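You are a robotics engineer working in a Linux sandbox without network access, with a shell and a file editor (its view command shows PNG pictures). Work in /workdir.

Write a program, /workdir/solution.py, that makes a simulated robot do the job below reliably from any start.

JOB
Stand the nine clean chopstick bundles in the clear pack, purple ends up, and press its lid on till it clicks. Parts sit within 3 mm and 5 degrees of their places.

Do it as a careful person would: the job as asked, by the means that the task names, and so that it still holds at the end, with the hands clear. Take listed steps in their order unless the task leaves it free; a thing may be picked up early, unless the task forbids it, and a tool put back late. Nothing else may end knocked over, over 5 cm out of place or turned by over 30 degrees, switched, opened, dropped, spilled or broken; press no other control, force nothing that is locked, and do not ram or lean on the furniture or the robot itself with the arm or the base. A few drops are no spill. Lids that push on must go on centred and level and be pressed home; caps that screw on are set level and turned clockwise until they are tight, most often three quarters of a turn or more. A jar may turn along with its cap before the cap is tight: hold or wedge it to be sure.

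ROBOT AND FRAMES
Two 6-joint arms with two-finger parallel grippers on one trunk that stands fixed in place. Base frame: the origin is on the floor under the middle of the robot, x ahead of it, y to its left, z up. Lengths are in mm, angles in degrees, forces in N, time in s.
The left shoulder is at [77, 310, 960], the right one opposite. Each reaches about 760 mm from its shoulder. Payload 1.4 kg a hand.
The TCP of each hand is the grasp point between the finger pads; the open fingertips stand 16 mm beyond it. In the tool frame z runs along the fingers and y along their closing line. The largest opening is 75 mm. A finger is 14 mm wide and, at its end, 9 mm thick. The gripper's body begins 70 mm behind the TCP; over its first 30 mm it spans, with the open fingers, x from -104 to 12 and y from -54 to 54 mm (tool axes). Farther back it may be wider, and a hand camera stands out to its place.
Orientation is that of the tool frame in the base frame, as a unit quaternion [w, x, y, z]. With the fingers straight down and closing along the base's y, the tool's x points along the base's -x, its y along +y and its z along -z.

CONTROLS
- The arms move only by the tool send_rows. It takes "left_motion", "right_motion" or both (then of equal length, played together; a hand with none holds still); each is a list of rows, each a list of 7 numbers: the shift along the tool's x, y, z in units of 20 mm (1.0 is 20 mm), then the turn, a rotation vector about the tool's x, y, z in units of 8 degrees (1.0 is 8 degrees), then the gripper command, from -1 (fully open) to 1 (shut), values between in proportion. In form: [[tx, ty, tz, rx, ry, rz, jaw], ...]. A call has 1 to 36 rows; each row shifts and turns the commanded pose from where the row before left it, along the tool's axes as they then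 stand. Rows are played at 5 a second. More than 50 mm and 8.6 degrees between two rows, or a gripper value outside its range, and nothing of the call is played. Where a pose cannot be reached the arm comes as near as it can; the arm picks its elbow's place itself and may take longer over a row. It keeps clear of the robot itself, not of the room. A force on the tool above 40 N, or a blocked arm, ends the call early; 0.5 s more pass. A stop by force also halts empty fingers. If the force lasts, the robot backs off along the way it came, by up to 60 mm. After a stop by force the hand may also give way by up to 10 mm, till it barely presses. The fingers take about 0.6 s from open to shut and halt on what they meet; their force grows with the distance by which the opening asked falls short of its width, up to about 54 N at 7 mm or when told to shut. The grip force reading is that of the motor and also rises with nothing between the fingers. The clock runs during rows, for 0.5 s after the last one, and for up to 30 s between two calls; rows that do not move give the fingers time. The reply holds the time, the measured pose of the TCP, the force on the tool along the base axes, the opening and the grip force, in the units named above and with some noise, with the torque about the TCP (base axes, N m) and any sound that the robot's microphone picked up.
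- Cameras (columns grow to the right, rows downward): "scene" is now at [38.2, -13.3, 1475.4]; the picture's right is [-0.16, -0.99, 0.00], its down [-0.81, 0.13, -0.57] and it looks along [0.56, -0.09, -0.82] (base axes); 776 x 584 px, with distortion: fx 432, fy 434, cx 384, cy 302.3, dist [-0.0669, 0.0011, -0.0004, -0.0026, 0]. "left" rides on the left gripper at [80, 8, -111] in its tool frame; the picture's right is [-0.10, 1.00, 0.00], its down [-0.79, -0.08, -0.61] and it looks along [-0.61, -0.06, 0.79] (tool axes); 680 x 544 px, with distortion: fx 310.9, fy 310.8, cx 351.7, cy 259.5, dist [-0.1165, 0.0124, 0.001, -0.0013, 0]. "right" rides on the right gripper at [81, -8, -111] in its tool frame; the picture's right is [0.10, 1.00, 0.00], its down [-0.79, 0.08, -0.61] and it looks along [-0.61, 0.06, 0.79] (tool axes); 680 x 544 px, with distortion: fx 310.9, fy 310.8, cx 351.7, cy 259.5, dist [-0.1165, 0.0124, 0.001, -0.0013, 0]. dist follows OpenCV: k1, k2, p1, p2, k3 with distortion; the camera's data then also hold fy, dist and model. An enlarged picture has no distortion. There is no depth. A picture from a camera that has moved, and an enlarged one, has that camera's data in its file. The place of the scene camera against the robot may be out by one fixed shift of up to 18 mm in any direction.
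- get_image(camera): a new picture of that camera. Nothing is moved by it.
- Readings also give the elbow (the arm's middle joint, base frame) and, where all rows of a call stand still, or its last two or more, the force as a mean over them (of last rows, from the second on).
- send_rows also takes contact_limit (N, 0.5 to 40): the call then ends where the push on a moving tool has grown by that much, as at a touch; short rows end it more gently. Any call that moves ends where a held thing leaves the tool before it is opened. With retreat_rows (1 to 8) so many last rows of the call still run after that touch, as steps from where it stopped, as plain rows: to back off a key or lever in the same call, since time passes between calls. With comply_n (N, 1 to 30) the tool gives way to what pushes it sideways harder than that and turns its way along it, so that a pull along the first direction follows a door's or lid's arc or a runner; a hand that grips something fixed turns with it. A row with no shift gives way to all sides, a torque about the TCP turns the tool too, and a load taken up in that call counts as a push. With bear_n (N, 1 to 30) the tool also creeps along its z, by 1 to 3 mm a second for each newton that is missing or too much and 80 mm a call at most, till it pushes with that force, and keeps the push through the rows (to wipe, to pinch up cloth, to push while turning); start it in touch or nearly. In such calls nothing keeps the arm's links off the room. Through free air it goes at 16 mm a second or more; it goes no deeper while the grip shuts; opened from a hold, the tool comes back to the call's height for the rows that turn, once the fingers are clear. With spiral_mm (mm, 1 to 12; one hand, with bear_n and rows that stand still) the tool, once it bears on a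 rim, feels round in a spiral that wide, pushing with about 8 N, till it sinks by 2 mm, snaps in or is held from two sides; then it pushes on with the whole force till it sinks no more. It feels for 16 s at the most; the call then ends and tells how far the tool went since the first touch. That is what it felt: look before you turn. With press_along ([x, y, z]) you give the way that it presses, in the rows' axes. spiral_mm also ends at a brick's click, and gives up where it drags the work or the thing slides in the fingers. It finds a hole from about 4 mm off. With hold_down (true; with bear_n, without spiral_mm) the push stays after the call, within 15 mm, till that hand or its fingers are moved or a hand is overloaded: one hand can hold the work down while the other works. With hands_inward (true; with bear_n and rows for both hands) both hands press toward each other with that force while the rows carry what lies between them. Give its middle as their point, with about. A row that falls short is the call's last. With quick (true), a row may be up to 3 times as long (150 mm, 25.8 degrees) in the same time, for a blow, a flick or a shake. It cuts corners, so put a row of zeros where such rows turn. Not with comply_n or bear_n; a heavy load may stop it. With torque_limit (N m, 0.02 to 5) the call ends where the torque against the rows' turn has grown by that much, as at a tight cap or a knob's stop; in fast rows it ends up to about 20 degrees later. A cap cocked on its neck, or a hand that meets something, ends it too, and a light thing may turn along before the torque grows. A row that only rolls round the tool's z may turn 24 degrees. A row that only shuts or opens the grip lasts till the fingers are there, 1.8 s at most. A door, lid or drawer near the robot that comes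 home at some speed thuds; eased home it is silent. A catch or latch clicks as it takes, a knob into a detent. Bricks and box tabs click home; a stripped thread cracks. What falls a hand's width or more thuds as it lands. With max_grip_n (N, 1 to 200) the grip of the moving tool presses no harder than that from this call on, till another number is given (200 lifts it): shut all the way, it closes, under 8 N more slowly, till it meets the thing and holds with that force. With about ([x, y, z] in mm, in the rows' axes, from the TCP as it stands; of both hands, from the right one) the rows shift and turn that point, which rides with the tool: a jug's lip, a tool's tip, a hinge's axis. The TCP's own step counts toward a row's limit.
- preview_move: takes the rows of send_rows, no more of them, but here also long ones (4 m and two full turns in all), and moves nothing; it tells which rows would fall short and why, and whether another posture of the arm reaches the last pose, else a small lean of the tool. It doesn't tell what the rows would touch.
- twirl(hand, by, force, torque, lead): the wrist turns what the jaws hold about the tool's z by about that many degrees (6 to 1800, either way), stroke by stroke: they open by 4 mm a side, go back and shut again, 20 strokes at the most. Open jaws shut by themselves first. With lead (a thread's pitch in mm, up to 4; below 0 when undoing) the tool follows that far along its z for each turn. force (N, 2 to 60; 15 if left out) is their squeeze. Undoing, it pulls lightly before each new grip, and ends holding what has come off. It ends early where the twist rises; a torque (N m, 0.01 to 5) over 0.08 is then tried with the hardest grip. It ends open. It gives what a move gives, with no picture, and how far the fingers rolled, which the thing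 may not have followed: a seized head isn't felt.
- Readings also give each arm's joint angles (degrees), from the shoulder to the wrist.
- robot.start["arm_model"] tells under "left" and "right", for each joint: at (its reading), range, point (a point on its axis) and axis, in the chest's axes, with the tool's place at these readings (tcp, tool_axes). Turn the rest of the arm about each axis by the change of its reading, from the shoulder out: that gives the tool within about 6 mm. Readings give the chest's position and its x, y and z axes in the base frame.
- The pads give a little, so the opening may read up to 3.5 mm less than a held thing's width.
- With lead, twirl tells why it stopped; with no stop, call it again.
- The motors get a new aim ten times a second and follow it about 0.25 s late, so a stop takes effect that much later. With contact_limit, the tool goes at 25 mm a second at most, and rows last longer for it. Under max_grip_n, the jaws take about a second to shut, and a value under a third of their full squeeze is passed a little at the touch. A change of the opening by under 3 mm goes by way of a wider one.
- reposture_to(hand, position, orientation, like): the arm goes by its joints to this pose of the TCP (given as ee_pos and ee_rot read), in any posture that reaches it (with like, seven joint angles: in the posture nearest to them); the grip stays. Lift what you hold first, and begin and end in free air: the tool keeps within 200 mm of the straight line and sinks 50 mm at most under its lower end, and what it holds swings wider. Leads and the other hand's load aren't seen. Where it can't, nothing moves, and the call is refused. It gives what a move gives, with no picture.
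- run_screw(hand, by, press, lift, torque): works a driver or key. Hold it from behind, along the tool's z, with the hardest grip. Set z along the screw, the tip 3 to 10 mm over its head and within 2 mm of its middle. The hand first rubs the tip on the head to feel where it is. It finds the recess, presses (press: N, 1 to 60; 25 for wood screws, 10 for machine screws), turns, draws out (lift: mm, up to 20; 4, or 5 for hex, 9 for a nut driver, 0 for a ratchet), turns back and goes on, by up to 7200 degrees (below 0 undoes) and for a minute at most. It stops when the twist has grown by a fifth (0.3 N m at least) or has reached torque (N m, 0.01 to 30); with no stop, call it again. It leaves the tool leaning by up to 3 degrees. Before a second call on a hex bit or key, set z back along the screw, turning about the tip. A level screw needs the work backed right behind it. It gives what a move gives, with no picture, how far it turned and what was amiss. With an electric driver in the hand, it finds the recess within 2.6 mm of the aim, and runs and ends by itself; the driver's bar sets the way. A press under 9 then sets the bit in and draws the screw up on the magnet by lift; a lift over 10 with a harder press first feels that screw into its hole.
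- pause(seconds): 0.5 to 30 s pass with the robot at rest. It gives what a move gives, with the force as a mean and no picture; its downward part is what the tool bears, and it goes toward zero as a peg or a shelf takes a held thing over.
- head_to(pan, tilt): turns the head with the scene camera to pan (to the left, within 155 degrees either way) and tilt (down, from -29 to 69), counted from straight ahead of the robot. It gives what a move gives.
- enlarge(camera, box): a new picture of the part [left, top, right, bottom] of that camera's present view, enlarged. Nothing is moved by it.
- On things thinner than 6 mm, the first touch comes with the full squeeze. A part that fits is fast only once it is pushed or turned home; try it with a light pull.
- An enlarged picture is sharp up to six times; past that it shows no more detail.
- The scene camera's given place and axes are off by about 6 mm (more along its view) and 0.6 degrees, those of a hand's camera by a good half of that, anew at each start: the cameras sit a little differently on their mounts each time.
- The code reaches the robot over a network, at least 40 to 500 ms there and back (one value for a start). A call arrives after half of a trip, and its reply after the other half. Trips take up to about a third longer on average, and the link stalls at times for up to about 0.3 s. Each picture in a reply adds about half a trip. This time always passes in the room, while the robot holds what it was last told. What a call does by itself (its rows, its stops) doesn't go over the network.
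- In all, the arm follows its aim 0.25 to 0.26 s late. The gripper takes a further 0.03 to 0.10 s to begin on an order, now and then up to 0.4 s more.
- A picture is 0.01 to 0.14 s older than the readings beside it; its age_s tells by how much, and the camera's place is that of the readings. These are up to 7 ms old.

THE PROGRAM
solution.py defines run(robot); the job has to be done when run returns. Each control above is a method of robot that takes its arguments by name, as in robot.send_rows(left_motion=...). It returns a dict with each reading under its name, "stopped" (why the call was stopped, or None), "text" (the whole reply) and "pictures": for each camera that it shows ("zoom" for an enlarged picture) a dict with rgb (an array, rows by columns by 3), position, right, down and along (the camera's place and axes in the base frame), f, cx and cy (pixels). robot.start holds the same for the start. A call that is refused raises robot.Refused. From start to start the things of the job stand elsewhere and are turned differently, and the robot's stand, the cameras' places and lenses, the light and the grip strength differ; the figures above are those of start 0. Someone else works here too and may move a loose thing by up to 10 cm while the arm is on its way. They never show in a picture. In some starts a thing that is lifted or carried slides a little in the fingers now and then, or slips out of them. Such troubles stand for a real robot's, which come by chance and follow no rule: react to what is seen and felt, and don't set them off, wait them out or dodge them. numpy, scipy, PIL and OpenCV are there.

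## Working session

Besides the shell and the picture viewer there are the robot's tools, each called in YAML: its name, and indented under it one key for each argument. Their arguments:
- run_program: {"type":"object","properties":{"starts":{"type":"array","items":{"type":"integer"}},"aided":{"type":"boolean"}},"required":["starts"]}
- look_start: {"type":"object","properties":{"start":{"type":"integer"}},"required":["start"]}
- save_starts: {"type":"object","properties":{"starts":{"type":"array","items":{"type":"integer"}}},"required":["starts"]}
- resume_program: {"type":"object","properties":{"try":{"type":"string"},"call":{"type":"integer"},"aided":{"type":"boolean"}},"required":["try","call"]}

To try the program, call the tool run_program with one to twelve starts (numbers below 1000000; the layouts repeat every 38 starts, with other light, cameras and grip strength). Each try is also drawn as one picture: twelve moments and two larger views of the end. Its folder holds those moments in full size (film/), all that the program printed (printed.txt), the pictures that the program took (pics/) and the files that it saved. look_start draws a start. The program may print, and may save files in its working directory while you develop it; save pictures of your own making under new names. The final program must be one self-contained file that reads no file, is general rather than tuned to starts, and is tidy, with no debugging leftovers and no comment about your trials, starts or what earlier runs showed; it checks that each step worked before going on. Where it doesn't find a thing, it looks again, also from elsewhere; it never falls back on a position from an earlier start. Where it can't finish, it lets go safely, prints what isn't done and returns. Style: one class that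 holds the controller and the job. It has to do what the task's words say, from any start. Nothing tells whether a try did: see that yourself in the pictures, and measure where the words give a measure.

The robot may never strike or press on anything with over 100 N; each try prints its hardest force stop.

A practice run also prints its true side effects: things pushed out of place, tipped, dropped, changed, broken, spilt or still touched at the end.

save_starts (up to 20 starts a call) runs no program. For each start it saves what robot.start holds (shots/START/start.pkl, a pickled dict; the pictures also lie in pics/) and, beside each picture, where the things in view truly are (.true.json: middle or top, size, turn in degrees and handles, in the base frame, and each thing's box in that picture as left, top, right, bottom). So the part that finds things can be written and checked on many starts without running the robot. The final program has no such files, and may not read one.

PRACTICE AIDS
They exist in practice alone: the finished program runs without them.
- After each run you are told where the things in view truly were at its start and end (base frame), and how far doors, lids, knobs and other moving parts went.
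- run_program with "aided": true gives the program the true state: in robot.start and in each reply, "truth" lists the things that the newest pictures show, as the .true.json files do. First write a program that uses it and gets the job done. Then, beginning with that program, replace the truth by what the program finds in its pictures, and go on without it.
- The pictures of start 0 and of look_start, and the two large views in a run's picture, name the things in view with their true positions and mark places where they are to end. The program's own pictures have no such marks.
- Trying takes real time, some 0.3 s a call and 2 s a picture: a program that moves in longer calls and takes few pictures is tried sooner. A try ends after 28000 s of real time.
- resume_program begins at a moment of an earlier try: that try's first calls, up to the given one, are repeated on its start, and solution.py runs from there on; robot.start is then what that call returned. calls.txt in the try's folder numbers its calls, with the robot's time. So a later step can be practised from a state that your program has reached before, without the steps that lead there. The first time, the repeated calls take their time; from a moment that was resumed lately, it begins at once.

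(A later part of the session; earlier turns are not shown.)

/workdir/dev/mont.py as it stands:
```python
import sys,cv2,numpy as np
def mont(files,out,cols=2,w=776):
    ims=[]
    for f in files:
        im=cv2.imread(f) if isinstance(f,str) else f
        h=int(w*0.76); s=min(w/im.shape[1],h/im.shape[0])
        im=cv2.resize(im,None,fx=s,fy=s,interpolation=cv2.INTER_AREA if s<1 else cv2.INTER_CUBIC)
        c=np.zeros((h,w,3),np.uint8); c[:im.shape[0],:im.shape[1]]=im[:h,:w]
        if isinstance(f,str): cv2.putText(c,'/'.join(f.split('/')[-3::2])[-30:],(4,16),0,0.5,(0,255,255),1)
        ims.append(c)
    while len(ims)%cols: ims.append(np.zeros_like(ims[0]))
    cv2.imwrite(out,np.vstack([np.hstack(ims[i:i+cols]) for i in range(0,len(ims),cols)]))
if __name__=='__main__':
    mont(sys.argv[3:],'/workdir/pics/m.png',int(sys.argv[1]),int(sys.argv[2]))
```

run_program:
  starts: [272,273,274,275,276,277,278,279,280,281,282,283]

```text
start 272: the program ran to its end; ended at 1129 s after 532 calls; force stops 0; side effects: none; picture: runs/042_start272/film.png
truly, at the start (base frame, mm): chopstick bundle middle [445.0, 174.0, 752.0], turned -92.0 degrees; chopstick bundle middle [435.0, 222.0, 752.0], turned -91.0 degrees; chopstick bundle middle [465.0, 272.0, 752.0], turned -93.0 degrees; chopstick bundle middle [418.0, 327.0, 752.0], turned -89.0 degrees; chopstick bundle middle [472.0, 386.0, 752.0], turned -85.0 degrees; chopstick bundle middle [387.0, -46.0, 752.0], turned -88.0 degrees; chopstick bundle middle [475.0, -175.0, 752.0], turned -88.0 degrees; chopstick bundle middle [532.0, -231.0, 752.0], turned -90.0 degrees; chopstick bundle middle [547.0, -301.0, 752.0], turned -95.0 degrees; clear lid middle [601.0, 39.0, 822.0], turned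 -58.0 degrees; yellow chopstick rest middle [320.0, -405.0, 748.0], turned 5.0 degrees; blue chopstick rest middle [320.0, -475.0, 748.0], turned -6.0 degrees; clear pack middle [385.0, 50.0, 818.0], turned -90.0 degrees; black chopstick middle [500.0, -445.0, 758.0], turned 0.0 degrees; red chopstick middle [500.0, -417.0, 758.0], turned 0.0 degrees; yellow chopstick middle [500.0, -473.0, 758.0], turned 0.0 degrees
truly, at the end (base frame, mm): chopstick bundle middle [418.0, 81.0, 872.0], turned -90.0 degrees; chopstick bundle middle [418.0, 51.0, 872.0], turned 90.0 degrees; chopstick bundle middle [384.0, 82.0, 872.0], turned 90.0 degrees; chopstick bundle middle [387.0, 21.0, 872.0], turned 90.0 degrees; chopstick bundle middle [353.0, 50.0, 872.0], turned -90.0 degrees; chopstick bundle middle [353.0, 20.0, 872.0], turned -92.0 degrees; chopstick bundle middle [416.0, 20.0, 872.0], turned 90.0 degrees; chopstick bundle middle [385.0, 50.0, 872.0], turned -90.0 degrees; chopstick bundle middle [354.0, 82.0, 872.0], turned -90.0 degrees; clear lid middle [385.0, 50.0, 949.0], turned -90.0 degrees; blue chopstick rest middle [320.0, -475.0, 748.0], turned -6.0 degrees; yellow chopstick rest middle [320.0, -405.0, 748.0], turned 5.0 degrees; scrap tray middle [335.0, 645.0, 752.0], turned -90.0 degrees; thumb nut middle [460.0, 525.0, 747.0], turned -90.0 degrees; thumb nut middle [460.0, 575.0, 747.0], turned -90.0 degrees; yellow chopstick middle [500.0, -473.0, 758.0], turned 0.0 degrees
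Setback: the bundle slipped out of the fingers.
Done: nine bundles stand in the pack and the lid has clicked home.

start 273: the program ran to its end; ended at 1329 s after 601 calls; force stops 0; side effects: none; picture: runs/042_start273/film.png
truly, at the start (base frame, mm): chopstick bundle middle [549.0, 172.0, 752.0], turned -87.0 degrees; chopstick bundle middle [532.0, 225.0, 752.0], turned -89.0 degrees; chopstick bundle middle [560.0, 282.0, 752.0], turned -93.0 degrees; chopstick bundle middle [523.0, 341.0, 752.0], turned -93.0 degrees; chopstick bundle middle [524.0, 392.0, 752.0], turned -89.0 degrees; chopstick bundle middle [564.0, -72.0, 752.0], turned -87.0 degrees; chopstick bundle middle [545.0, -179.0, 752.0], turned -89.0 degrees; chopstick bundle middle [534.0, -235.0, 752.0], turned -90.0 degrees; chopstick bundle middle [583.0, -313.0, 752.0], turned -85.0 degrees; clear lid middle [643.0, 23.0, 822.0], turned 178.0 degrees; yellow chopstick rest middle [420.0, -405.0, 748.0], turned 5.0 degrees; blue chopstick rest middle [420.0, -475.0, 748.0], turned -6.0 degrees; scrap tray middle [435.0, 645.0, 752.0], turned -90.0 degrees; thumb nut middle [560.0, 525.0, 747.0], turned -90.0 degrees; thumb nut middle [560.0, 575.0, 747.0], turned -90.0 degrees; black chopstick middle [600.0, -445.0, 758.0], turned 0.0 degrees
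truly, at the end (base frame, mm): chopstick bundle middle [516.0, 50.0, 872.0], turned -90.0 degrees; chopstick bundle middle [514.0, 20.0, 872.0], turned 90.0 degrees; chopstick bundle middle [484.0, 50.0, 872.0], turned -91.0 degrees; chopstick bundle middle [454.0, 82.0, 872.0], turned 89.0 degrees; chopstick bundle middle [452.0, 21.0, 872.0], turned -90.0 degrees; chopstick bundle middle [516.0, 83.0, 872.0], turned -90.0 degrees; chopstick bundle middle [483.0, 83.0, 872.0], turned 90.0 degrees; chopstick bundle middle [483.0, 21.0, 872.0], turned 90.0 degrees; chopstick bundle middle [453.0, 51.0, 872.0], turned 90.0 degrees; clear lid middle [484.0, 51.0, 949.0], turned -90.0 degrees; blue chopstick rest middle [420.0, -475.0, 748.0], turned -6.0 degrees; yellow chopstick rest middle [420.0, -405.0, 748.0], turned 5.0 degrees; scrap tray middle [435.0, 645.0, 752.0], turned -90.0 degrees; thumb nut middle [560.0, 525.0, 747.0], turned -90.0 degrees; thumb nut middle [560.0, 575.0, 747.0], turned -90.0 degrees; bamboo case middle [505.0, -715.0, 753.0], turned -90.0 degrees
Setback: the bundle is not where it was.
Done: nine bundles stand in the pack and the lid has clicked home.

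start 274: the program ran to its end; ended at 952 s after 485 calls; force stops 0; side effects: none; picture: runs/042_start274/film.png
truly, at the start (base frame, mm): chopstick bundle middle [411.0, 18.0, 752.0], turned -94.0 degrees; chopstick bundle middle [394.0, 79.0, 752.0], turned -89.0 degrees; chopstick bundle middle [374.0, 132.0, 752.0], turned -92.0 degrees; chopstick bundle middle [401.0, 186.0, 752.0], turned -94.0 degrees; chopstick bundle middle [370.0, 244.0, 752.0], turned -90.0 degrees; chopstick bundle middle [445.0, -199.0, 752.0], turned -86.0 degrees; chopstick bundle middle [394.0, -329.0, 752.0], turned -89.0 degrees; chopstick bundle middle [369.0, -383.0, 752.0], turned -89.0 degrees; chopstick bundle middle [395.0, -464.0, 752.0], turned -86.0 degrees; clear lid middle [506.0, -81.0, 822.0], turned -101.0 degrees; clear pack middle [335.0, -100.0, 818.0], turned -90.0 degrees; spoilt bundle middle [383.0, -274.0, 752.0], turned -89.0 degrees; scrap tray middle [285.0, 495.0, 752.0], turned -90.0 degrees; thumb nut middle [410.0, 425.0, 747.0], turned -90.0 degrees; thumb nut middle [410.0, 375.0, 747.0], turned -90.0 degrees; element cover middle [370.0, 550.0, 747.0], turned -90.0 degrees
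truly, at the end (base frame, mm): chopstick bundle middle [365.0, -131.0, 872.0], turned -91.0 degrees; chopstick bundle middle [365.0, -100.0, 872.0], turned -90.0 degrees; chopstick bundle middle [365.0, -69.0, 872.0], turned -91.0 degrees; chopstick bundle middle [334.0, -99.0, 872.0], turned -90.0 degrees; chopstick bundle middle [302.0, -130.0, 872.0], turned -91.0 degrees; chopstick bundle middle [303.0, -70.0, 872.0], turned -90.0 degrees; chopstick bundle middle [334.0, -132.0, 872.0], turned 89.0 degrees; chopstick bundle middle [334.0, -69.0, 872.0], turned -91.0 degrees; chopstick bundle middle [302.0, -99.0, 872.0], turned 90.0 degrees; clear lid middle [335.0, -100.0, 949.0], turned -91.0 degrees; scrap tray middle [285.0, 495.0, 752.0], turned -90.0 degrees; yellow chopstick rest middle [270.0, -555.0, 748.0], turned 5.0 degrees; element cover middle [370.0, 550.0, 747.0], turned -90.0 degrees; blue chopstick rest middle [270.0, -625.0, 748.0], turned -6.0 degrees; thumb nut middle [410.0, 425.0, 747.0], turned -90.0 degrees; thumb nut middle [410.0, 375.0, 747.0], turned -90.0 degrees
Done: nine bundles stand in the pack and the lid has clicked home.

start 275: the program ran to its end; ended at 1205 s after 534 calls; force stops 0; side effects: none; picture: runs/042_start275/film.png
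truly, at the start (base frame, mm): chopstick bundle middle [517.0, 162.0, 752.0], turned -96.0 degrees; chopstick bundle middle [598.0, 228.0, 752.0], turned -91.0 degrees; chopstick bundle middle [525.0, 277.0, 752.0], turned -89.0 degrees; chopstick bundle middle [520.0, 338.0, 752.0], turned -89.0 degrees; chopstick bundle middle [530.0, 394.0, 752.0], turned -88.0 degrees; chopstick bundle middle [538.0, -52.0, 752.0], turned -98.0 degrees; chopstick bundle middle [523.0, -180.0, 752.0], turned -87.0 degrees; chopstick bundle middle [520.0, -239.0, 752.0], turned -91.0 degrees; chopstick bundle middle [542.0, -336.0, 752.0], turned -85.0 degrees; clear lid middle [703.0, 52.0, 822.0], turned 4.0 degrees; yellow chopstick rest middle [420.0, -405.0, 748.0], turned 5.0 degrees; blue chopstick rest middle [420.0, -475.0, 748.0], turned -6.0 degrees; scrap tray middle [435.0, 645.0, 752.0], turned -90.0 degrees; thumb nut middle [560.0, 525.0, 747.0], turned -90.0 degrees; thumb nut middle [560.0, 575.0, 747.0], turned -90.0 degrees; black chopstick middle [600.0, -445.0, 758.0], turned 0.0 degrees
truly, at the end (base frame, mm): chopstick bundle middle [515.0, 80.0, 872.0], turned 90.0 degrees; chopstick bundle middle [454.0, 18.0, 872.0], turned 90.0 degrees; chopstick bundle middle [453.0, 50.0, 872.0], turned -90.0 degrees; chopstick bundle middle [483.0, 80.0, 872.0], turned 90.0 degrees; chopstick bundle middle [485.0, 19.0, 872.0], turned -90.0 degrees; chopstick bundle middle [453.0, 81.0, 872.0], turned -90.0 degrees; chopstick bundle middle [515.0, 49.0, 872.0], turned -90.0 degrees; chopstick bundle middle [515.0, 19.0, 872.0], turned 90.0 degrees; chopstick bundle middle [483.0, 51.0, 872.0], turned 90.0 degrees; clear lid middle [484.0, 50.0, 949.0],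 turned 90.0 degrees; blue chopstick rest middle [420.0, -475.0, 748.0], turned -6.0 degrees; yellow chopstick rest middle [420.0, -405.0, 748.0], turned 5.0 degrees; scrap tray middle [435.0, 645.0, 752.0], turned -90.0 degrees; thumb nut middle [560.0, 525.0, 747.0], turned -90.0 degrees; thumb nut middle [560.0, 575.0, 747.0], turned -90.0 degrees; bamboo case middle [505.0, -715.0, 753.0], turned -90.0 degrees
Setback: the bundle is not where it was.
Done: nine bundles stand in the pack and the lid has clicked home.

start 276: the program ran to its end; ended at 1155 s after 514 calls; force stops 0; side effects: none; picture: runs/042_start276/film.png
truly, at the start (base frame, mm): chopstick bundle middle [497.0, 61.0, 752.0], turned -90.0 degrees; chopstick bundle middle [496.0, 116.0, 752.0], turned -94.0 degrees; chopstick bundle middle [467.0, 184.0, 752.0], turned -89.0 degrees; chopstick bundle middle [483.0, 236.0, 752.0], turned -91.0 degrees; chopstick bundle middle [455.0, 294.0, 752.0], turned -89.0 degrees; chopstick bundle middle [532.0, -156.0, 752.0], turned -92.0 degrees; chopstick bundle middle [592.0, -283.0, 752.0], turned -93.0 degrees; chopstick bundle middle [542.0, -336.0, 752.0], turned -89.0 degrees; chopstick bundle middle [534.0, -399.0, 752.0], turned -98.0 degrees; clear lid middle [585.0, -39.0, 822.0], turned 26.0 degrees; yellow chopstick rest middle [370.0, -505.0, 748.0], turned 5.0 degrees; scrap tray middle [385.0, 545.0, 752.0], turned -90.0 degrees; blue chopstick rest middle [370.0, -575.0, 748.0], turned -6.0 degrees; thumb nut middle [510.0, 425.0, 747.0], turned -90.0 degrees; thumb nut middle [510.0, 475.0, 747.0], turned -90.0 degrees; element cover middle [470.0, 600.0, 747.0], turned -90.0 degrees
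truly, at the end (base frame, mm): chopstick bundle middle [465.0, -82.0, 872.0], turned -90.0 degrees; chopstick bundle middle [465.0, -52.0, 872.0], turned 90.0 degrees; chopstick bundle middle [465.0, -20.0, 872.0], turned -90.0 degrees; chopstick bundle middle [434.0, -51.0, 872.0], turned -90.0 degrees; chopstick bundle middle [402.0, -82.0, 872.0], turned 90.0 degrees; chopstick bundle middle [403.0, -20.0, 872.0], turned -90.0 degrees; chopstick bundle middle [434.0, -82.0, 872.0], turned 89.0 degrees; chopstick bundle middle [434.0, -20.0, 872.0], turned -90.0 degrees; chopstick bundle middle [404.0, -50.0, 872.0], turned 90.0 degrees; clear lid middle [435.0, -51.0, 949.0], turned -91.0 degrees; yellow chopstick rest middle [370.0, -505.0, 748.0], turned 5.0 degrees; scrap tray middle [385.0, 545.0, 752.0], turned -90.0 degrees; blue chopstick rest middle [370.0, -575.0, 748.0], turned -6.0 degrees; element cover middle [470.0, 600.0, 747.0], turned -90.0 degrees; thumb nut middle [510.0, 475.0, 747.0], turned -90.0 degrees; thumb nut middle [510.0, 425.0, 747.0], turned -90.0 degrees
Done: nine bundles stand in the pack and the lid has clicked home.

start 277: the program ran to its end; ended at 1142 s after 551 calls; force stops 0; side effects: none; picture: runs/042_start277/film.png
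truly, at the start (base frame, mm): chopstick bundle middle [486.0, 55.0, 752.0], turned -86.0 degrees; chopstick bundle middle [462.0, 119.0, 752.0], turned -93.0 degrees; chopstick bundle middle [485.0, 185.0, 752.0], turned -89.0 degrees; chopstick bundle middle [483.0, 236.0, 752.0], turned -91.0 degrees; chopstick bundle middle [509.0, 285.0, 752.0], turned -89.0 degrees; chopstick bundle middle [477.0, -166.0, 752.0], turned -86.0 degrees; chopstick bundle middle [495.0, -279.0, 752.0], turned -89.0 degrees; chopstick bundle middle [509.0, -334.0, 752.0], turned -91.0 degrees; chopstick bundle middle [489.0, -436.0, 752.0], turned -95.0 degrees; clear lid middle [636.0, -58.0, 822.0], turned 164.0 degrees; yellow chopstick rest middle [370.0, -505.0, 748.0], turned 5.0 degrees; scrap tray middle [385.0, 545.0, 752.0], turned -90.0 degrees; blue chopstick rest middle [370.0, -575.0, 748.0], turned -6.0 degrees; thumb nut middle [510.0, 425.0, 747.0], turned -90.0 degrees; thumb nut middle [510.0, 475.0, 747.0], turned -90.0 degrees; element cover middle [470.0, 600.0, 747.0], turned -90.0 degrees
truly, at the end (base frame, mm): chopstick bundle middle [402.0, -19.0, 872.0], turned 90.0 degrees; chopstick bundle middle [464.0, -52.0, 872.0], turned 90.0 degrees; chopstick bundle middle [465.0, -21.0, 872.0], turned 91.0 degrees; chopstick bundle middle [433.0, -51.0, 872.0], turned 90.0 degrees; chopstick bundle middle [402.0, -82.0, 872.0], turned 91.0 degrees; chopstick bundle middle [463.0, -82.0, 872.0], turned -91.0 degrees; chopstick bundle middle [436.0, -81.0, 872.0], turned 90.0 degrees; chopstick bundle middle [432.0, -20.0, 872.0], turned -90.0 degrees; chopstick bundle middle [403.0, -50.0, 872.0], turned 90.0 degrees; clear lid middle [434.0, -51.0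, 950.0], turned 90.0 degrees; yellow chopstick rest middle [370.0, -505.0, 748.0], turned 5.0 degrees; scrap tray middle [385.0, 545.0, 752.0], turned -90.0 degrees; blue chopstick rest middle [370.0, -575.0, 748.0], turned -6.0 degrees; element cover middle [470.0, 600.0, 747.0], turned -90.0 degrees; thumb nut middle [510.0, 475.0, 747.0], turned -90.0 degrees; thumb nut middle [510.0, 425.0, 747.0], turned -90.0 degrees
Done: nine bundles stand in the pack and the lid has clicked home.

start 278: the program ran to its end; ended at 1158 s after 496 calls; force stops 0; side effects: none; picture: runs/042_start278/film.png
truly, at the start (base frame, mm): chopstick bundle middle [383.0, -63.0, 752.0], turned -88.0 degrees; chopstick bundle middle [520.0, 9.0, 752.0], turned -101.0 degrees; chopstick bundle middle [424.0, 76.0, 752.0], turned -90.0 degrees; chopstick bundle middle [442.0, 141.0, 752.0], turned -87.0 degrees; chopstick bundle middle [424.0, 192.0, 752.0], turned -89.0 degrees; chopstick bundle middle [418.0, -262.0, 752.0], turned -87.0 degrees; chopstick bundle middle [444.0, -379.0, 752.0], turned -89.0 degrees; chopstick bundle middle [492.0, -434.0, 752.0], turned -92.0 degrees; chopstick bundle middle [390.0, -516.0, 752.0], turned -91.0 degrees; clear lid middle [619.0, -139.0, 822.0], turned -98.0 degrees; clear pack middle [385.0, -150.0, 818.0], turned -90.0 degrees; spoilt bundle middle [433.0, -324.0, 752.0], turned -89.0 degrees; scrap tray middle [335.0, 445.0, 752.0], turned -90.0 degrees; thumb nut middle [460.0, 325.0, 747.0], turned -90.0 degrees; thumb nut middle [460.0, 375.0, 747.0], turned -90.0 degrees; cover clip middle [520.0, 325.0, 749.0], turned -90.0 degrees
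truly, at the end (base frame, mm): chopstick bundle middle [355.0, -119.0, 872.0], turned 90.0 degrees; chopstick bundle middle [414.0, -182.0, 872.0], turned -90.0 degrees; chopstick bundle middle [415.0, -121.0, 872.0], turned -90.0 degrees; chopstick bundle middle [383.0, -150.0, 872.0], turned -90.0 degrees; chopstick bundle middle [352.0, -181.0, 872.0], turned 90.0 degrees; chopstick bundle middle [414.0, -151.0, 872.0], turned -90.0 degrees; chopstick bundle middle [383.0, -182.0, 872.0], turned 89.0 degrees; chopstick bundle middle [384.0, -121.0, 872.0], turned -91.0 degrees; chopstick bundle middle [352.0, -150.0, 872.0], turned 90.0 degrees; clear lid middle [384.0, -151.0, 949.0], turned -91.0 degrees; scrap tray middle [335.0, 445.0, 752.0], turned -90.0 degrees; yellow chopstick rest middle [320.0, -605.0, 748.0], turned 5.0 degrees; element cover middle [420.0, 500.0, 747.0], turned -90.0 degrees; blue chopstick rest middle [320.0, -675.0, 748.0], turned -6.0 degrees; thumb nut middle [460.0, 375.0, 747.0], turned -90.0 degrees; spoilt bundle middle [433.0, -324.0, 752.0], turned -89.0 degrees
Done: nine bundles stand in the pack and the lid has clicked home.

start 279: the program ran to its end; ended at 1275 s after 607 calls; force stops 0; side effects: none; picture: runs/042_start279/film.png
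truly, at the start (base frame, mm): chopstick bundle middle [558.0, 14.0, 752.0], turned -84.0 degrees; chopstick bundle middle [535.0, 72.0, 752.0], turned -91.0 degrees; chopstick bundle middle [503.0, 134.0, 752.0], turned -91.0 degrees; chopstick bundle middle [551.0, 186.0, 752.0], turned -87.0 degrees; chopstick bundle middle [536.0, 241.0, 752.0], turned -90.0 degrees; chopstick bundle middle [526.0, -203.0, 752.0], turned -88.0 degrees; chopstick bundle middle [556.0, -325.0, 752.0], turned -90.0 degrees; chopstick bundle middle [585.0, -391.0, 752.0], turned -91.0 degrees; chopstick bundle middle [513.0, -468.0, 752.0], turned -83.0 degrees; clear lid middle [651.0, -88.0, 822.0], turned -89.0 degrees; scrap tray middle [435.0, 495.0, 752.0], turned -90.0 degrees; yellow chopstick rest middle [420.0, -555.0, 748.0], turned 5.0 degrees; blue chopstick rest middle [420.0, -625.0, 748.0], turned -6.0 degrees; element cover middle [520.0, 550.0, 747.0], turned -90.0 degrees; thumb nut middle [560.0, 425.0, 747.0], turned -90.0 degrees; thumb nut middle [560.0, 375.0, 747.0], turned -90.0 degrees
truly, at the end (base frame, mm): chopstick bundle middle [452.0, -99.0, 872.0], turned -90.0 degrees; chopstick bundle middle [515.0, -101.0, 872.0], turned -90.0 degrees; chopstick bundle middle [515.0, -70.0, 872.0], turned 90.0 degrees; chopstick bundle middle [485.0, -131.0, 872.0], turned -90.0 degrees; chopstick bundle middle [484.0, -101.0, 872.0], turned 91.0 degrees; chopstick bundle middle [514.0, -130.0, 872.0], turned -90.0 degrees; chopstick bundle middle [452.0, -69.0, 872.0], turned 90.0 degrees; chopstick bundle middle [483.0, -70.0, 872.0], turned -90.0 degrees; chopstick bundle middle [452.0, -130.0, 872.0], turned 90.0 degrees; clear lid middle [484.0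, -100.0, 949.0], turned -91.0 degrees; yellow chopstick rest middle [420.0, -555.0, 748.0], turned 5.0 degrees; scrap tray middle [435.0, 495.0, 752.0], turned -90.0 degrees; blue chopstick rest middle [420.0, -625.0, 748.0], turned -6.0 degrees; element cover middle [520.0, 550.0, 747.0], turned -90.0 degrees; thumb nut middle [560.0, 425.0, 747.0], turned -90.0 degrees; thumb nut middle [560.0, 375.0, 747.0], turned -90.0 degrees
Setback: the bundle is not where it was.
Done: nine bundles stand in the pack and the lid has clicked home.

start 280: the program ran to its end; ended at 1054 s after 501 calls; force stops 0; side effects: none; picture: runs/042_start280/film.png
truly, at the start (base frame, mm): chopstick bundle middle [519.0, -33.0, 752.0], turned -86.0 degrees; chopstick bundle middle [487.0, 30.0, 752.0], turned -90.0 degrees; chopstick bundle middle [450.0, 77.0, 752.0], turned -91.0 degrees; chopstick bundle middle [489.0, 138.0, 752.0], turned -92.0 degrees; chopstick bundle middle [474.0, 192.0, 752.0], turned -89.0 degrees; chopstick bundle middle [496.0, -267.0, 752.0], turned -89.0 degrees; chopstick bundle middle [497.0, -380.0, 752.0], turned -85.0 degrees; chopstick bundle middle [482.0, -433.0, 752.0], turned -90.0 degrees; chopstick bundle middle [481.0, -512.0, 752.0], turned -81.0 degrees; clear lid middle [631.0, -156.0, 822.0], turned -66.0 degrees; clear pack middle [435.0, -150.0, 818.0], turned -90.0 degrees; scrap tray middle [385.0, 445.0, 752.0], turned -90.0 degrees; spoilt bundle middle [483.0, -324.0, 752.0], turned -89.0 degrees; element cover middle [470.0, 500.0, 747.0], turned -90.0 degrees; thumb nut middle [510.0, 375.0, 747.0], turned -90.0 degrees; thumb nut middle [510.0, 325.0, 747.0], turned -90.0 degrees
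truly, at the end (base frame, mm): chopstick bundle middle [464.0, -182.0, 872.0], turned 90.0 degrees; chopstick bundle middle [463.0, -120.0, 872.0], turned -90.0 degrees; chopstick bundle middle [433.0, -181.0, 872.0], turned -90.0 degrees; chopstick bundle middle [433.0, -119.0, 872.0], turned -90.0 degrees; chopstick bundle middle [404.0, -150.0, 872.0], turned 91.0 degrees; chopstick bundle middle [465.0, -150.0, 872.0], turned -90.0 degrees; chopstick bundle middle [433.0, -152.0, 872.0], turned 90.0 degrees; chopstick bundle middle [401.0, -183.0, 872.0], turned -90.0 degrees; chopstick bundle middle [402.0, -121.0, 872.0], turned 90.0 degrees; clear lid middle [434.0, -151.0, 949.0], turned -90.0 degrees; scrap tray middle [385.0, 445.0, 752.0], turned -90.0 degrees; yellow chopstick rest middle [370.0, -605.0, 748.0], turned 5.0 degrees; element cover middle [470.0, 500.0, 747.0], turned -90.0 degrees; blue chopstick rest middle [370.0, -675.0, 748.0], turned -6.0 degrees; spoilt bundle middle [483.0, -324.0, 752.0], turned -89.0 degrees; thumb nut middle [510.0, 375.0, 747.0], turned -90.0 degrees
Done: nine bundles stand in the pack and the lid has clicked home.

start 281: the program ran to its end; ended at 1025 s after 509 calls; force stops 0; side effects: none; picture: runs/042_start281/film.png
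truly, at the start (base frame, mm): chopstick bundle middle [456.0, 10.0, 752.0], turned -95.0 degrees; chopstick bundle middle [485.0, 67.0, 752.0], turned -90.0 degrees; chopstick bundle middle [435.0, 127.0, 752.0], turned -84.0 degrees; chopstick bundle middle [477.0, 189.0, 752.0], turned -91.0 degrees; chopstick bundle middle [461.0, 239.0, 752.0], turned -90.0 degrees; chopstick bundle middle [494.0, -218.0, 752.0], turned -95.0 degrees; chopstick bundle middle [507.0, -331.0, 752.0], turned -94.0 degrees; chopstick bundle middle [472.0, -384.0, 752.0], turned -92.0 degrees; chopstick bundle middle [449.0, -468.0, 752.0], turned -78.0 degrees; clear lid middle [615.0, -109.0, 822.0], turned 19.0 degrees; scrap tray middle [385.0, 495.0, 752.0], turned -90.0 degrees; yellow chopstick rest middle [370.0, -555.0, 748.0], turned 5.0 degrees; blue chopstick rest middle [370.0, -625.0, 748.0], turned -6.0 degrees; thumb nut middle [510.0, 425.0, 747.0], turned -90.0 degrees; thumb nut middle [510.0, 375.0, 747.0], turned -90.0 degrees; element cover middle [470.0, 550.0, 747.0], turned -90.0 degrees
truly, at the end (base frame, mm): chopstick bundle middle [465.0, -130.0, 872.0], turned -90.0 degrees; chopstick bundle middle [465.0, -100.0, 872.0], turned 90.0 degrees; chopstick bundle middle [434.0, -130.0, 872.0], turned -90.0 degrees; chopstick bundle middle [434.0, -69.0, 872.0], turned 90.0 degrees; chopstick bundle middle [403.0, -98.0, 872.0], turned 90.0 degrees; chopstick bundle middle [464.0, -67.0, 872.0], turned -90.0 degrees; chopstick bundle middle [435.0, -99.0, 872.0], turned 90.0 degrees; chopstick bundle middle [403.0, -131.0, 872.0], turned -90.0 degrees; chopstick bundle middle [402.0, -70.0, 872.0], turned 90.0 degrees; clear lid middle [435.0,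 -100.0, 949.0], turned -90.0 degrees; scrap tray middle [385.0, 495.0, 752.0], turned -90.0 degrees; yellow chopstick rest middle [370.0, -555.0, 748.0], turned 5.0 degrees; blue chopstick rest middle [370.0, -625.0, 748.0], turned -6.0 degrees; element cover middle [470.0, 550.0, 747.0], turned -90.0 degrees; thumb nut middle [510.0, 425.0, 747.0], turned -90.0 degrees; thumb nut middle [510.0, 375.0, 747.0], turned -90.0 degrees
Done: nine bundles stand in the pack and the lid has clicked home.

start 282: the program ran to its end; ended at 980 s after 485 calls; force stops 0; side effects: none; picture: runs/042_start282/film.png
truly, at the start (base frame, mm): chopstick bundle middle [421.0, 72.0, 752.0], turned -88.0 degrees; chopstick bundle middle [404.0, 126.0, 752.0], turned -92.0 degrees; chopstick bundle middle [365.0, 183.0, 752.0], turned -94.0 degrees; chopstick bundle middle [362.0, 239.0, 752.0], turned -93.0 degrees; chopstick bundle middle [383.0, 297.0, 752.0], turned -89.0 degrees; chopstick bundle middle [390.0, -162.0, 752.0], turned -95.0 degrees; chopstick bundle middle [462.0, -274.0, 752.0], turned -92.0 degrees; chopstick bundle middle [382.0, -333.0, 752.0], turned -90.0 degrees; chopstick bundle middle [436.0, -422.0, 752.0], turned -83.0 degrees; clear lid middle [506.0, -48.0, 822.0], turned -89.0 degrees; clear pack middle [335.0, -50.0, 818.0], turned -90.0 degrees; spoilt bundle middle [383.0, -224.0, 752.0], turned -89.0 degrees
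truly, at the end (base frame, mm): chopstick bundle middle [367.0, -80.0, 872.0], turned -90.0 degrees; chopstick bundle middle [365.0, -19.0, 872.0], turned -90.0 degrees; chopstick bundle middle [335.0, -80.0, 872.0], turned 90.0 degrees; chopstick bundle middle [335.0, -18.0, 872.0], turned -90.0 degrees; chopstick bundle middle [305.0, -50.0, 872.0], turned 90.0 degrees; chopstick bundle middle [365.0, -51.0, 872.0], turned -90.0 degrees; chopstick bundle middle [335.0, -50.0, 872.0], turned 90.0 degrees; chopstick bundle middle [303.0, -81.0, 872.0], turned -89.0 degrees; chopstick bundle middle [303.0, -18.0, 872.0], turned 89.0 degrees; clear lid middle [335.0, -50.0, 949.0], turned -90.0 degrees; yellow chopstick rest middle [270.0, -505.0, 748.0], turned 5.0 degrees; scrap tray middle [285.0, 545.0, 752.0], turned -90.0 degrees; blue chopstick rest middle [270.0, -575.0, 748.0], turned -6.0 degrees; thumb nut middle [410.0, 475.0, 747.0], turned -90.0 degrees; thumb nut middle [410.0, 425.0, 747.0], turned -90.0 degrees; element cover middle [370.0, 600.0, 747.0], turned -90.0 degrees
Done: nine bundles stand in the pack and the lid has clicked home.

start 283: the program ran to its end; ended at 1162 s after 561 calls; force stops 0; side effects: none; picture: runs/042_start283/film.png
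truly, at the start (base frame, mm): chopstick bundle middle [563.0, 121.0, 752.0], turned -86.0 degrees; chopstick bundle middle [550.0, 172.0, 752.0], turned -90.0 degrees; chopstick bundle middle [529.0, 231.0, 752.0], turned -90.0 degrees; chopstick bundle middle [520.0, 292.0, 752.0], turned -89.0 degrees; chopstick bundle middle [524.0, 342.0, 752.0], turned -89.0 degrees; chopstick bundle middle [532.0, -113.0, 752.0], turned -95.0 degrees; chopstick bundle middle [550.0, -232.0, 752.0], turned -86.0 degrees; chopstick bundle middle [532.0, -285.0, 752.0], turned -89.0 degrees; chopstick bundle middle [558.0, -365.0, 752.0], turned -79.0 degrees; clear lid middle [670.0, 7.0, 822.0], turned 133.0 degrees; yellow chopstick rest middle [420.0, -455.0, 748.0], turned 5.0 degrees; blue chopstick rest middle [420.0, -525.0, 748.0], turned -6.0 degrees; scrap tray middle [435.0, 595.0, 752.0], turned -90.0 degrees; thumb nut middle [560.0, 475.0, 747.0], turned -90.0 degrees; thumb nut middle [560.0, 525.0, 747.0], turned -90.0 degrees; element cover middle [520.0, 650.0, 747.0], turned -90.0 degrees
truly, at the end (base frame, mm): chopstick bundle middle [516.0, -32.0, 872.0], turned -90.0 degrees; chopstick bundle middle [514.0, 31.0, 872.0], turned -90.0 degrees; chopstick bundle middle [485.0, -31.0, 872.0], turned 90.0 degrees; chopstick bundle middle [485.0, 30.0, 872.0], turned 90.0 degrees; chopstick bundle middle [453.0, 0.0, 872.0], turned -90.0 degrees; chopstick bundle middle [515.0, -2.0, 872.0], turned -90.0 degrees; chopstick bundle middle [486.0, -2.0, 872.0], turned 90.0 degrees; chopstick bundle middle [453.0, -32.0, 872.0], turned -89.0 degrees; chopstick bundle middle [454.0, 30.0, 872.0], turned 90.0 degrees; clear lid middle [484.0, -1.0, 949.0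], turned 90.0 degrees; yellow chopstick rest middle [420.0, -455.0, 748.0], turned 5.0 degrees; blue chopstick rest middle [420.0, -525.0, 748.0], turned -6.0 degrees; scrap tray middle [435.0, 595.0, 752.0], turned -90.0 degrees; thumb nut middle [560.0, 475.0, 747.0], turned -90.0 degrees; thumb nut middle [560.0, 525.0, 747.0], turned -90.0 degrees; element cover middle [520.0, 650.0, 747.0], turned -90.0 degrees
Setback: the bundle is not where it was.
Done: nine bundles stand in the pack and the lid has clicked home.
```

```bash
cd /workdir/dev; cat ends.py; ls ../runs/042_start272 ../runs/042_start272/film; python3 ends.py 042
```

```text
import sys,glob,cv2
from mont import mont
ims=[]
for d in sorted(glob.glob('/workdir/runs/%s_*'%sys.argv[1])):
    f=sorted(glob.glob(d+'/pics/*zoom*.png')+glob.glob(d+'/pics/*zoom*.jpg'))
    if not f: continue
    im=cv2.imread(f[-1]); cv2.putText(im,d.split('start')[-1]+' '+f[-1].split('/')[-1][:4],(8,40),0,1.3,(0,255,255),3); ims.append(im)
mont(ims,'/workdir/pics/m.png',4,470)
../runs/042_start272:
calls.txt
film
film.png
pics
printed.txt
solution.py

../runs/042_start272/film:
00_0s.png
01_38s.png
02_70s.png
03_138s.png
04_201s.png
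05_289s.png
06_360s.png
07_487s.png
08_680s.png
09_893s.png
10_996s.png
11_1129s.png
```

View /workdir/runs/042_start272/film.png

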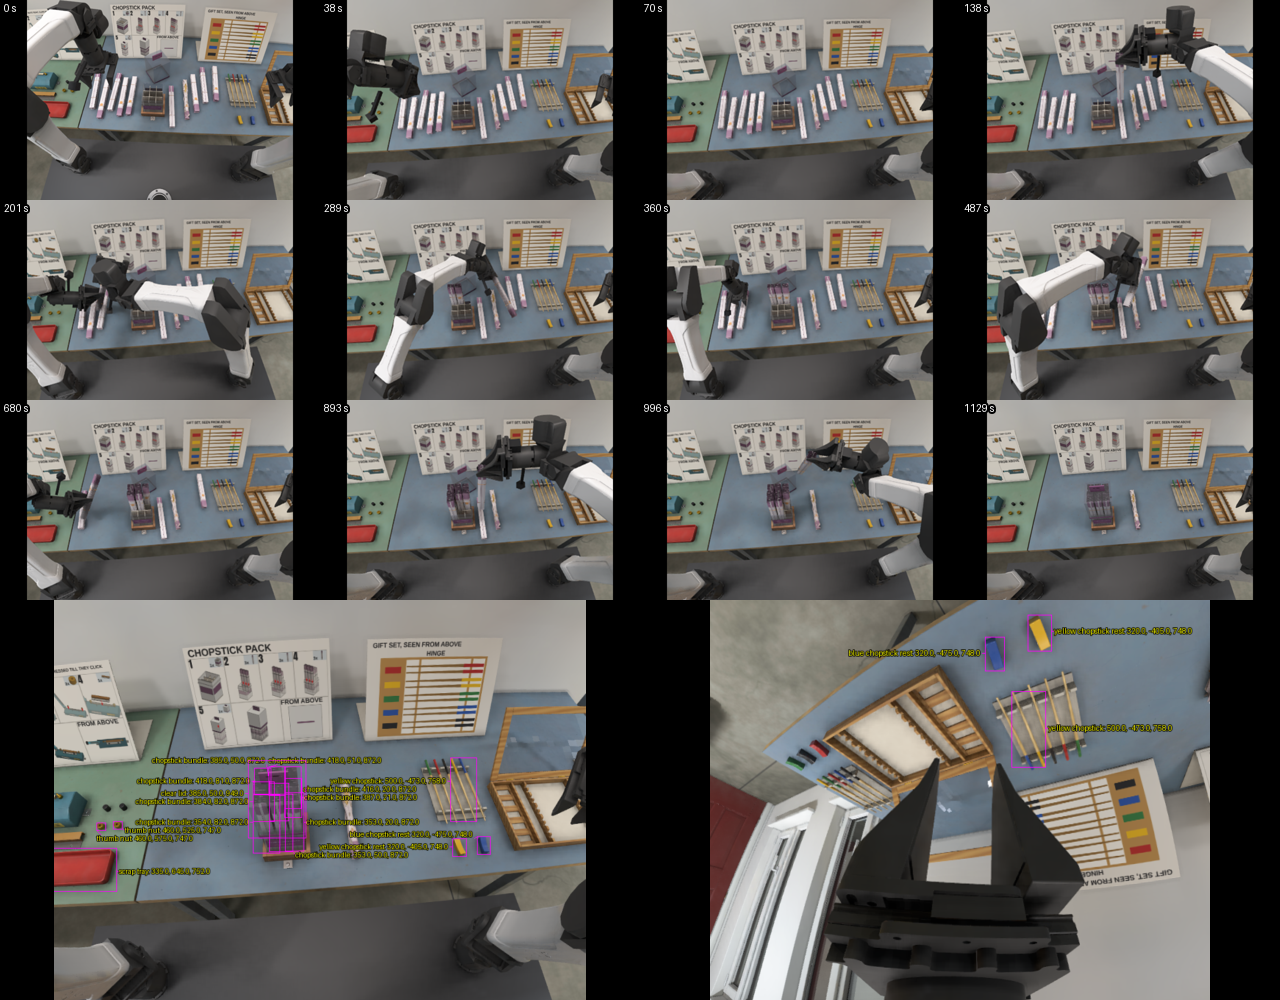

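View /workdir/pics/m.png

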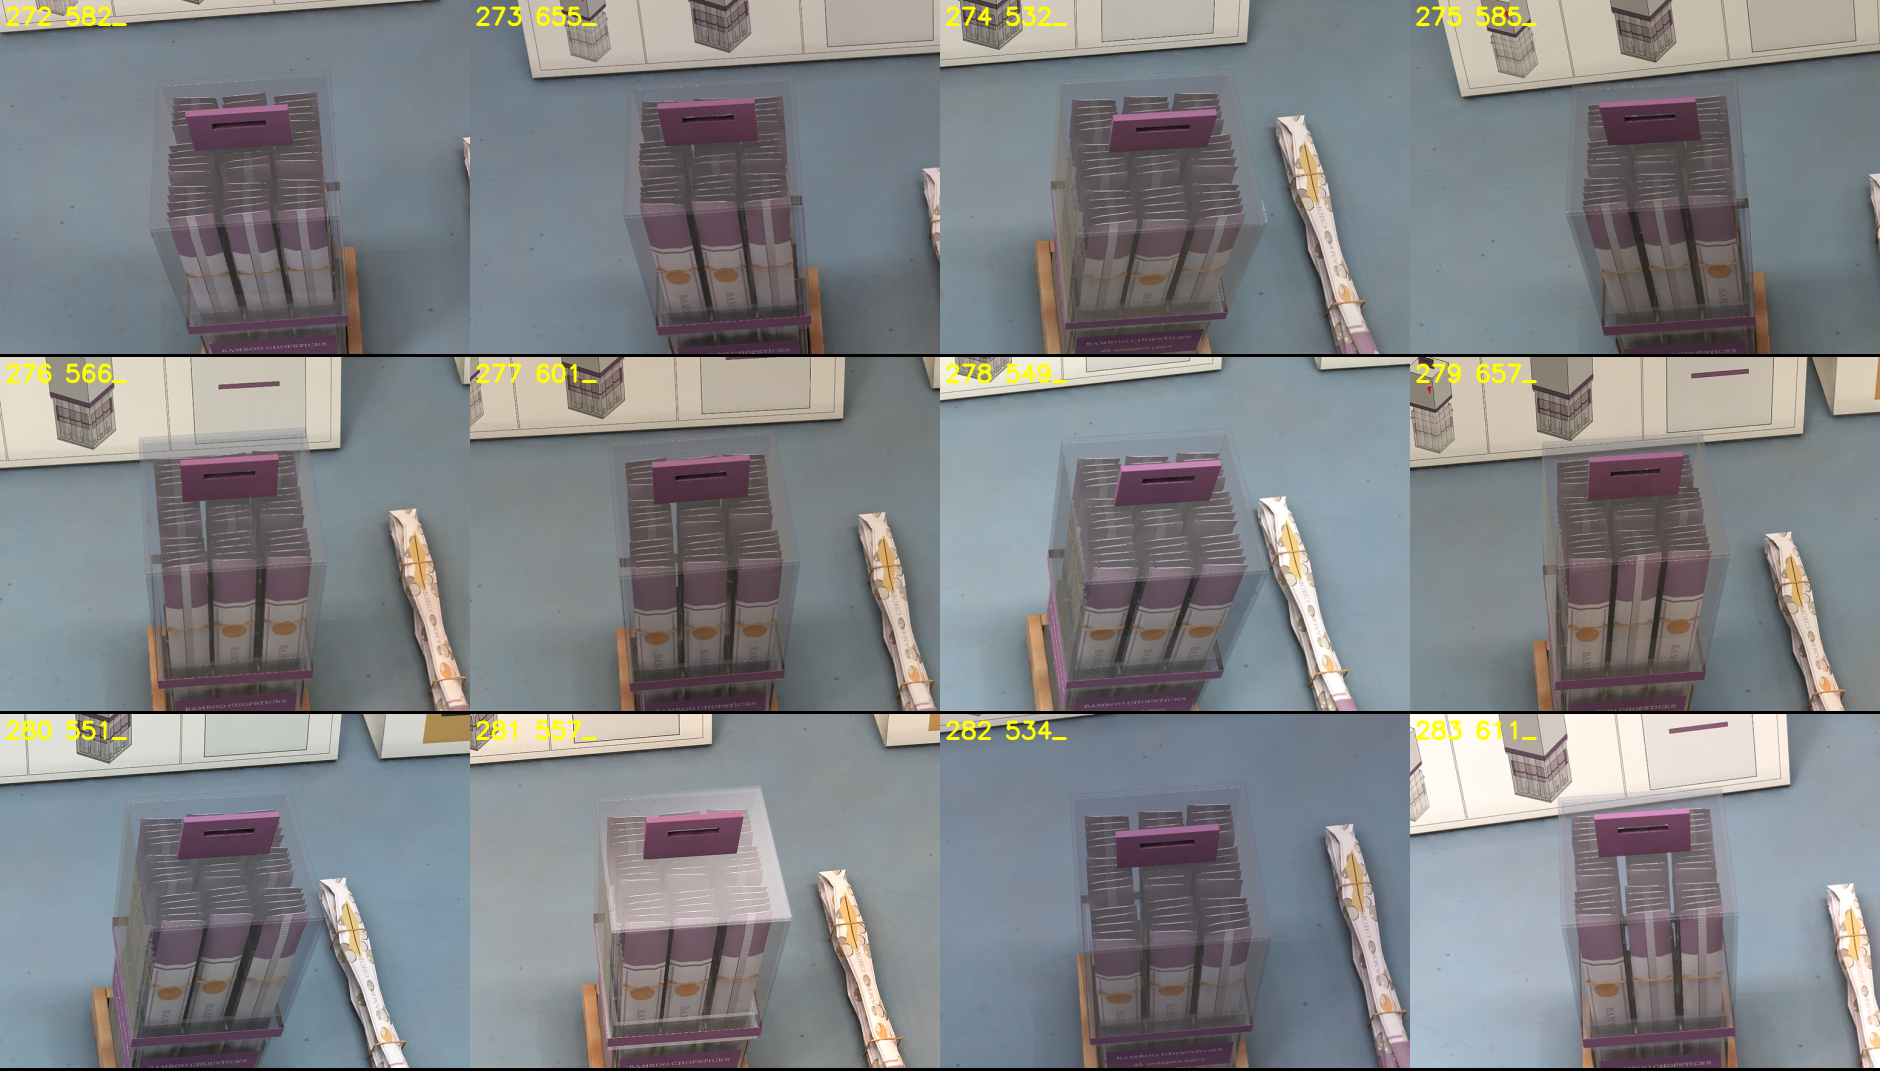

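```bash
cd /workdir; for d in runs/042_*; do echo "$d: $(grep -ciE 'click|snap' $d/calls.txt) click lines; thud: $(grep -ci thud $d/calls.txt); $(tr '\n' '|' < $d/printed.txt | cut -c1-220)"; done; tail -5 runs/042_start272/calls.txt | cut -c1-250; cmp solution.py runs/042_start272/solution.py && echo same; grep -n '#' solution.py | grep -v -- '-----' ; grep -nE 'open\(|pickle|truth|imwrite|np\.load' solution.py
```

```text
runs/042_start272: 0 click lines; thud: 0; Setback: the bundle slipped out of the fingers.|Done: nine bundles stand in the pack and the lid has clicked home.|
runs/042_start273: 0 click lines; thud: 0; Setback: the bundle is not where it was.|Done: nine bundles stand in the pack and the lid has clicked home.|
runs/042_start274: 0 click lines; thud: 0; Done: nine bundles stand in the pack and the lid has clicked home.|
runs/042_start275: 0 click lines; thud: 0; Setback: the bundle is not where it was.|Done: nine bundles stand in the pack and the lid has clicked home.|
runs/042_start276: 0 click lines; thud: 0; Done: nine bundles stand in the pack and the lid has clicked home.|
runs/042_start277: 0 click lines; thud: 0; Done: nine bundles stand in the pack and the lid has clicked home.|
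runs/042_start278: 0 click lines; thud: 0; Done: nine bundles stand in the pack and the lid has clicked home.|
runs/042_start279: 0 click lines; thud: 0; Setback: the bundle is not where it was.|Done: nine bundles stand in the pack and the lid has clicked home.|
runs/042_start280: 0 click lines; thud: 0; Done: nine bundles stand in the pack and the lid has clicked home.|
runs/042_start281: 0 click lines; thud: 0; Done: nine bundles stand in the pack and the lid has clicked home.|
runs/042_start282: 0 click lines; thud: 0; Done: nine bundles stand in the pack and the lid has clicked home.|
runs/042_start283: 0 click lines; thud: 0; Setback: the bundle is not where it was.|Done: nine bundles stand in the pack and the lid has clicked home.|
528 1119.3 s send_rows
529 1121.9 s send_rows
530 1123.3 s send_rows
531 1128.8 s send_rows
532 1128.9 s enlarge
same
20:PITCH = 31.0            # from cell to cell
21:DIVIDER_TOP = 129.0     # heights above the table
25:LID_HEIGHT = 132.5      # without its tab
26:TAB = np.array([28.0, 2.0, 16.2])       # half sizes
27:CARDS = 320.0           # how far behind the pack the instruction cards stand
28:FRONT = 135.0           # how far before it the table ends
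29:HALF_LENGTH = 120.0     # of a bundle
30:EMPTY = 1.3             # shut fingers that read less than this hold nothing
31:PATIENCE = 12           # setbacks in a row before the job is given up
32:SAG = np.array([0.05, 0.08, 0.23, 0.85])        # how far the joints yield unread, for each N m
33:YIELD = np.array([0.72] * 3 + [5.7] * 3)        # how far they fall behind their command, for each N m
34:DROOP = np.array([0, 0, -2, 0, -1, 0])          # of an arm as a whole, against its readings
36:PLAY = [0.4] * 3 + [0.1] * 3                    # what no model of the arm foretells
38:FINGERTIP = np.array([7, 0, 16])                # its lower edge, in the tool's frame
39:LOOKOUTS = [((30, 150, 30), (-15, -30), (65, 55, 45)),      # targets by the pack, with headings and dips
43:# Ever lower demands on a pick: the hand's room, the gap to other bundles, the opening, whether it may twist the bundle.
376:# Points of a thing, with how much it speaks for the thing if they look purple or show the bare table.
```

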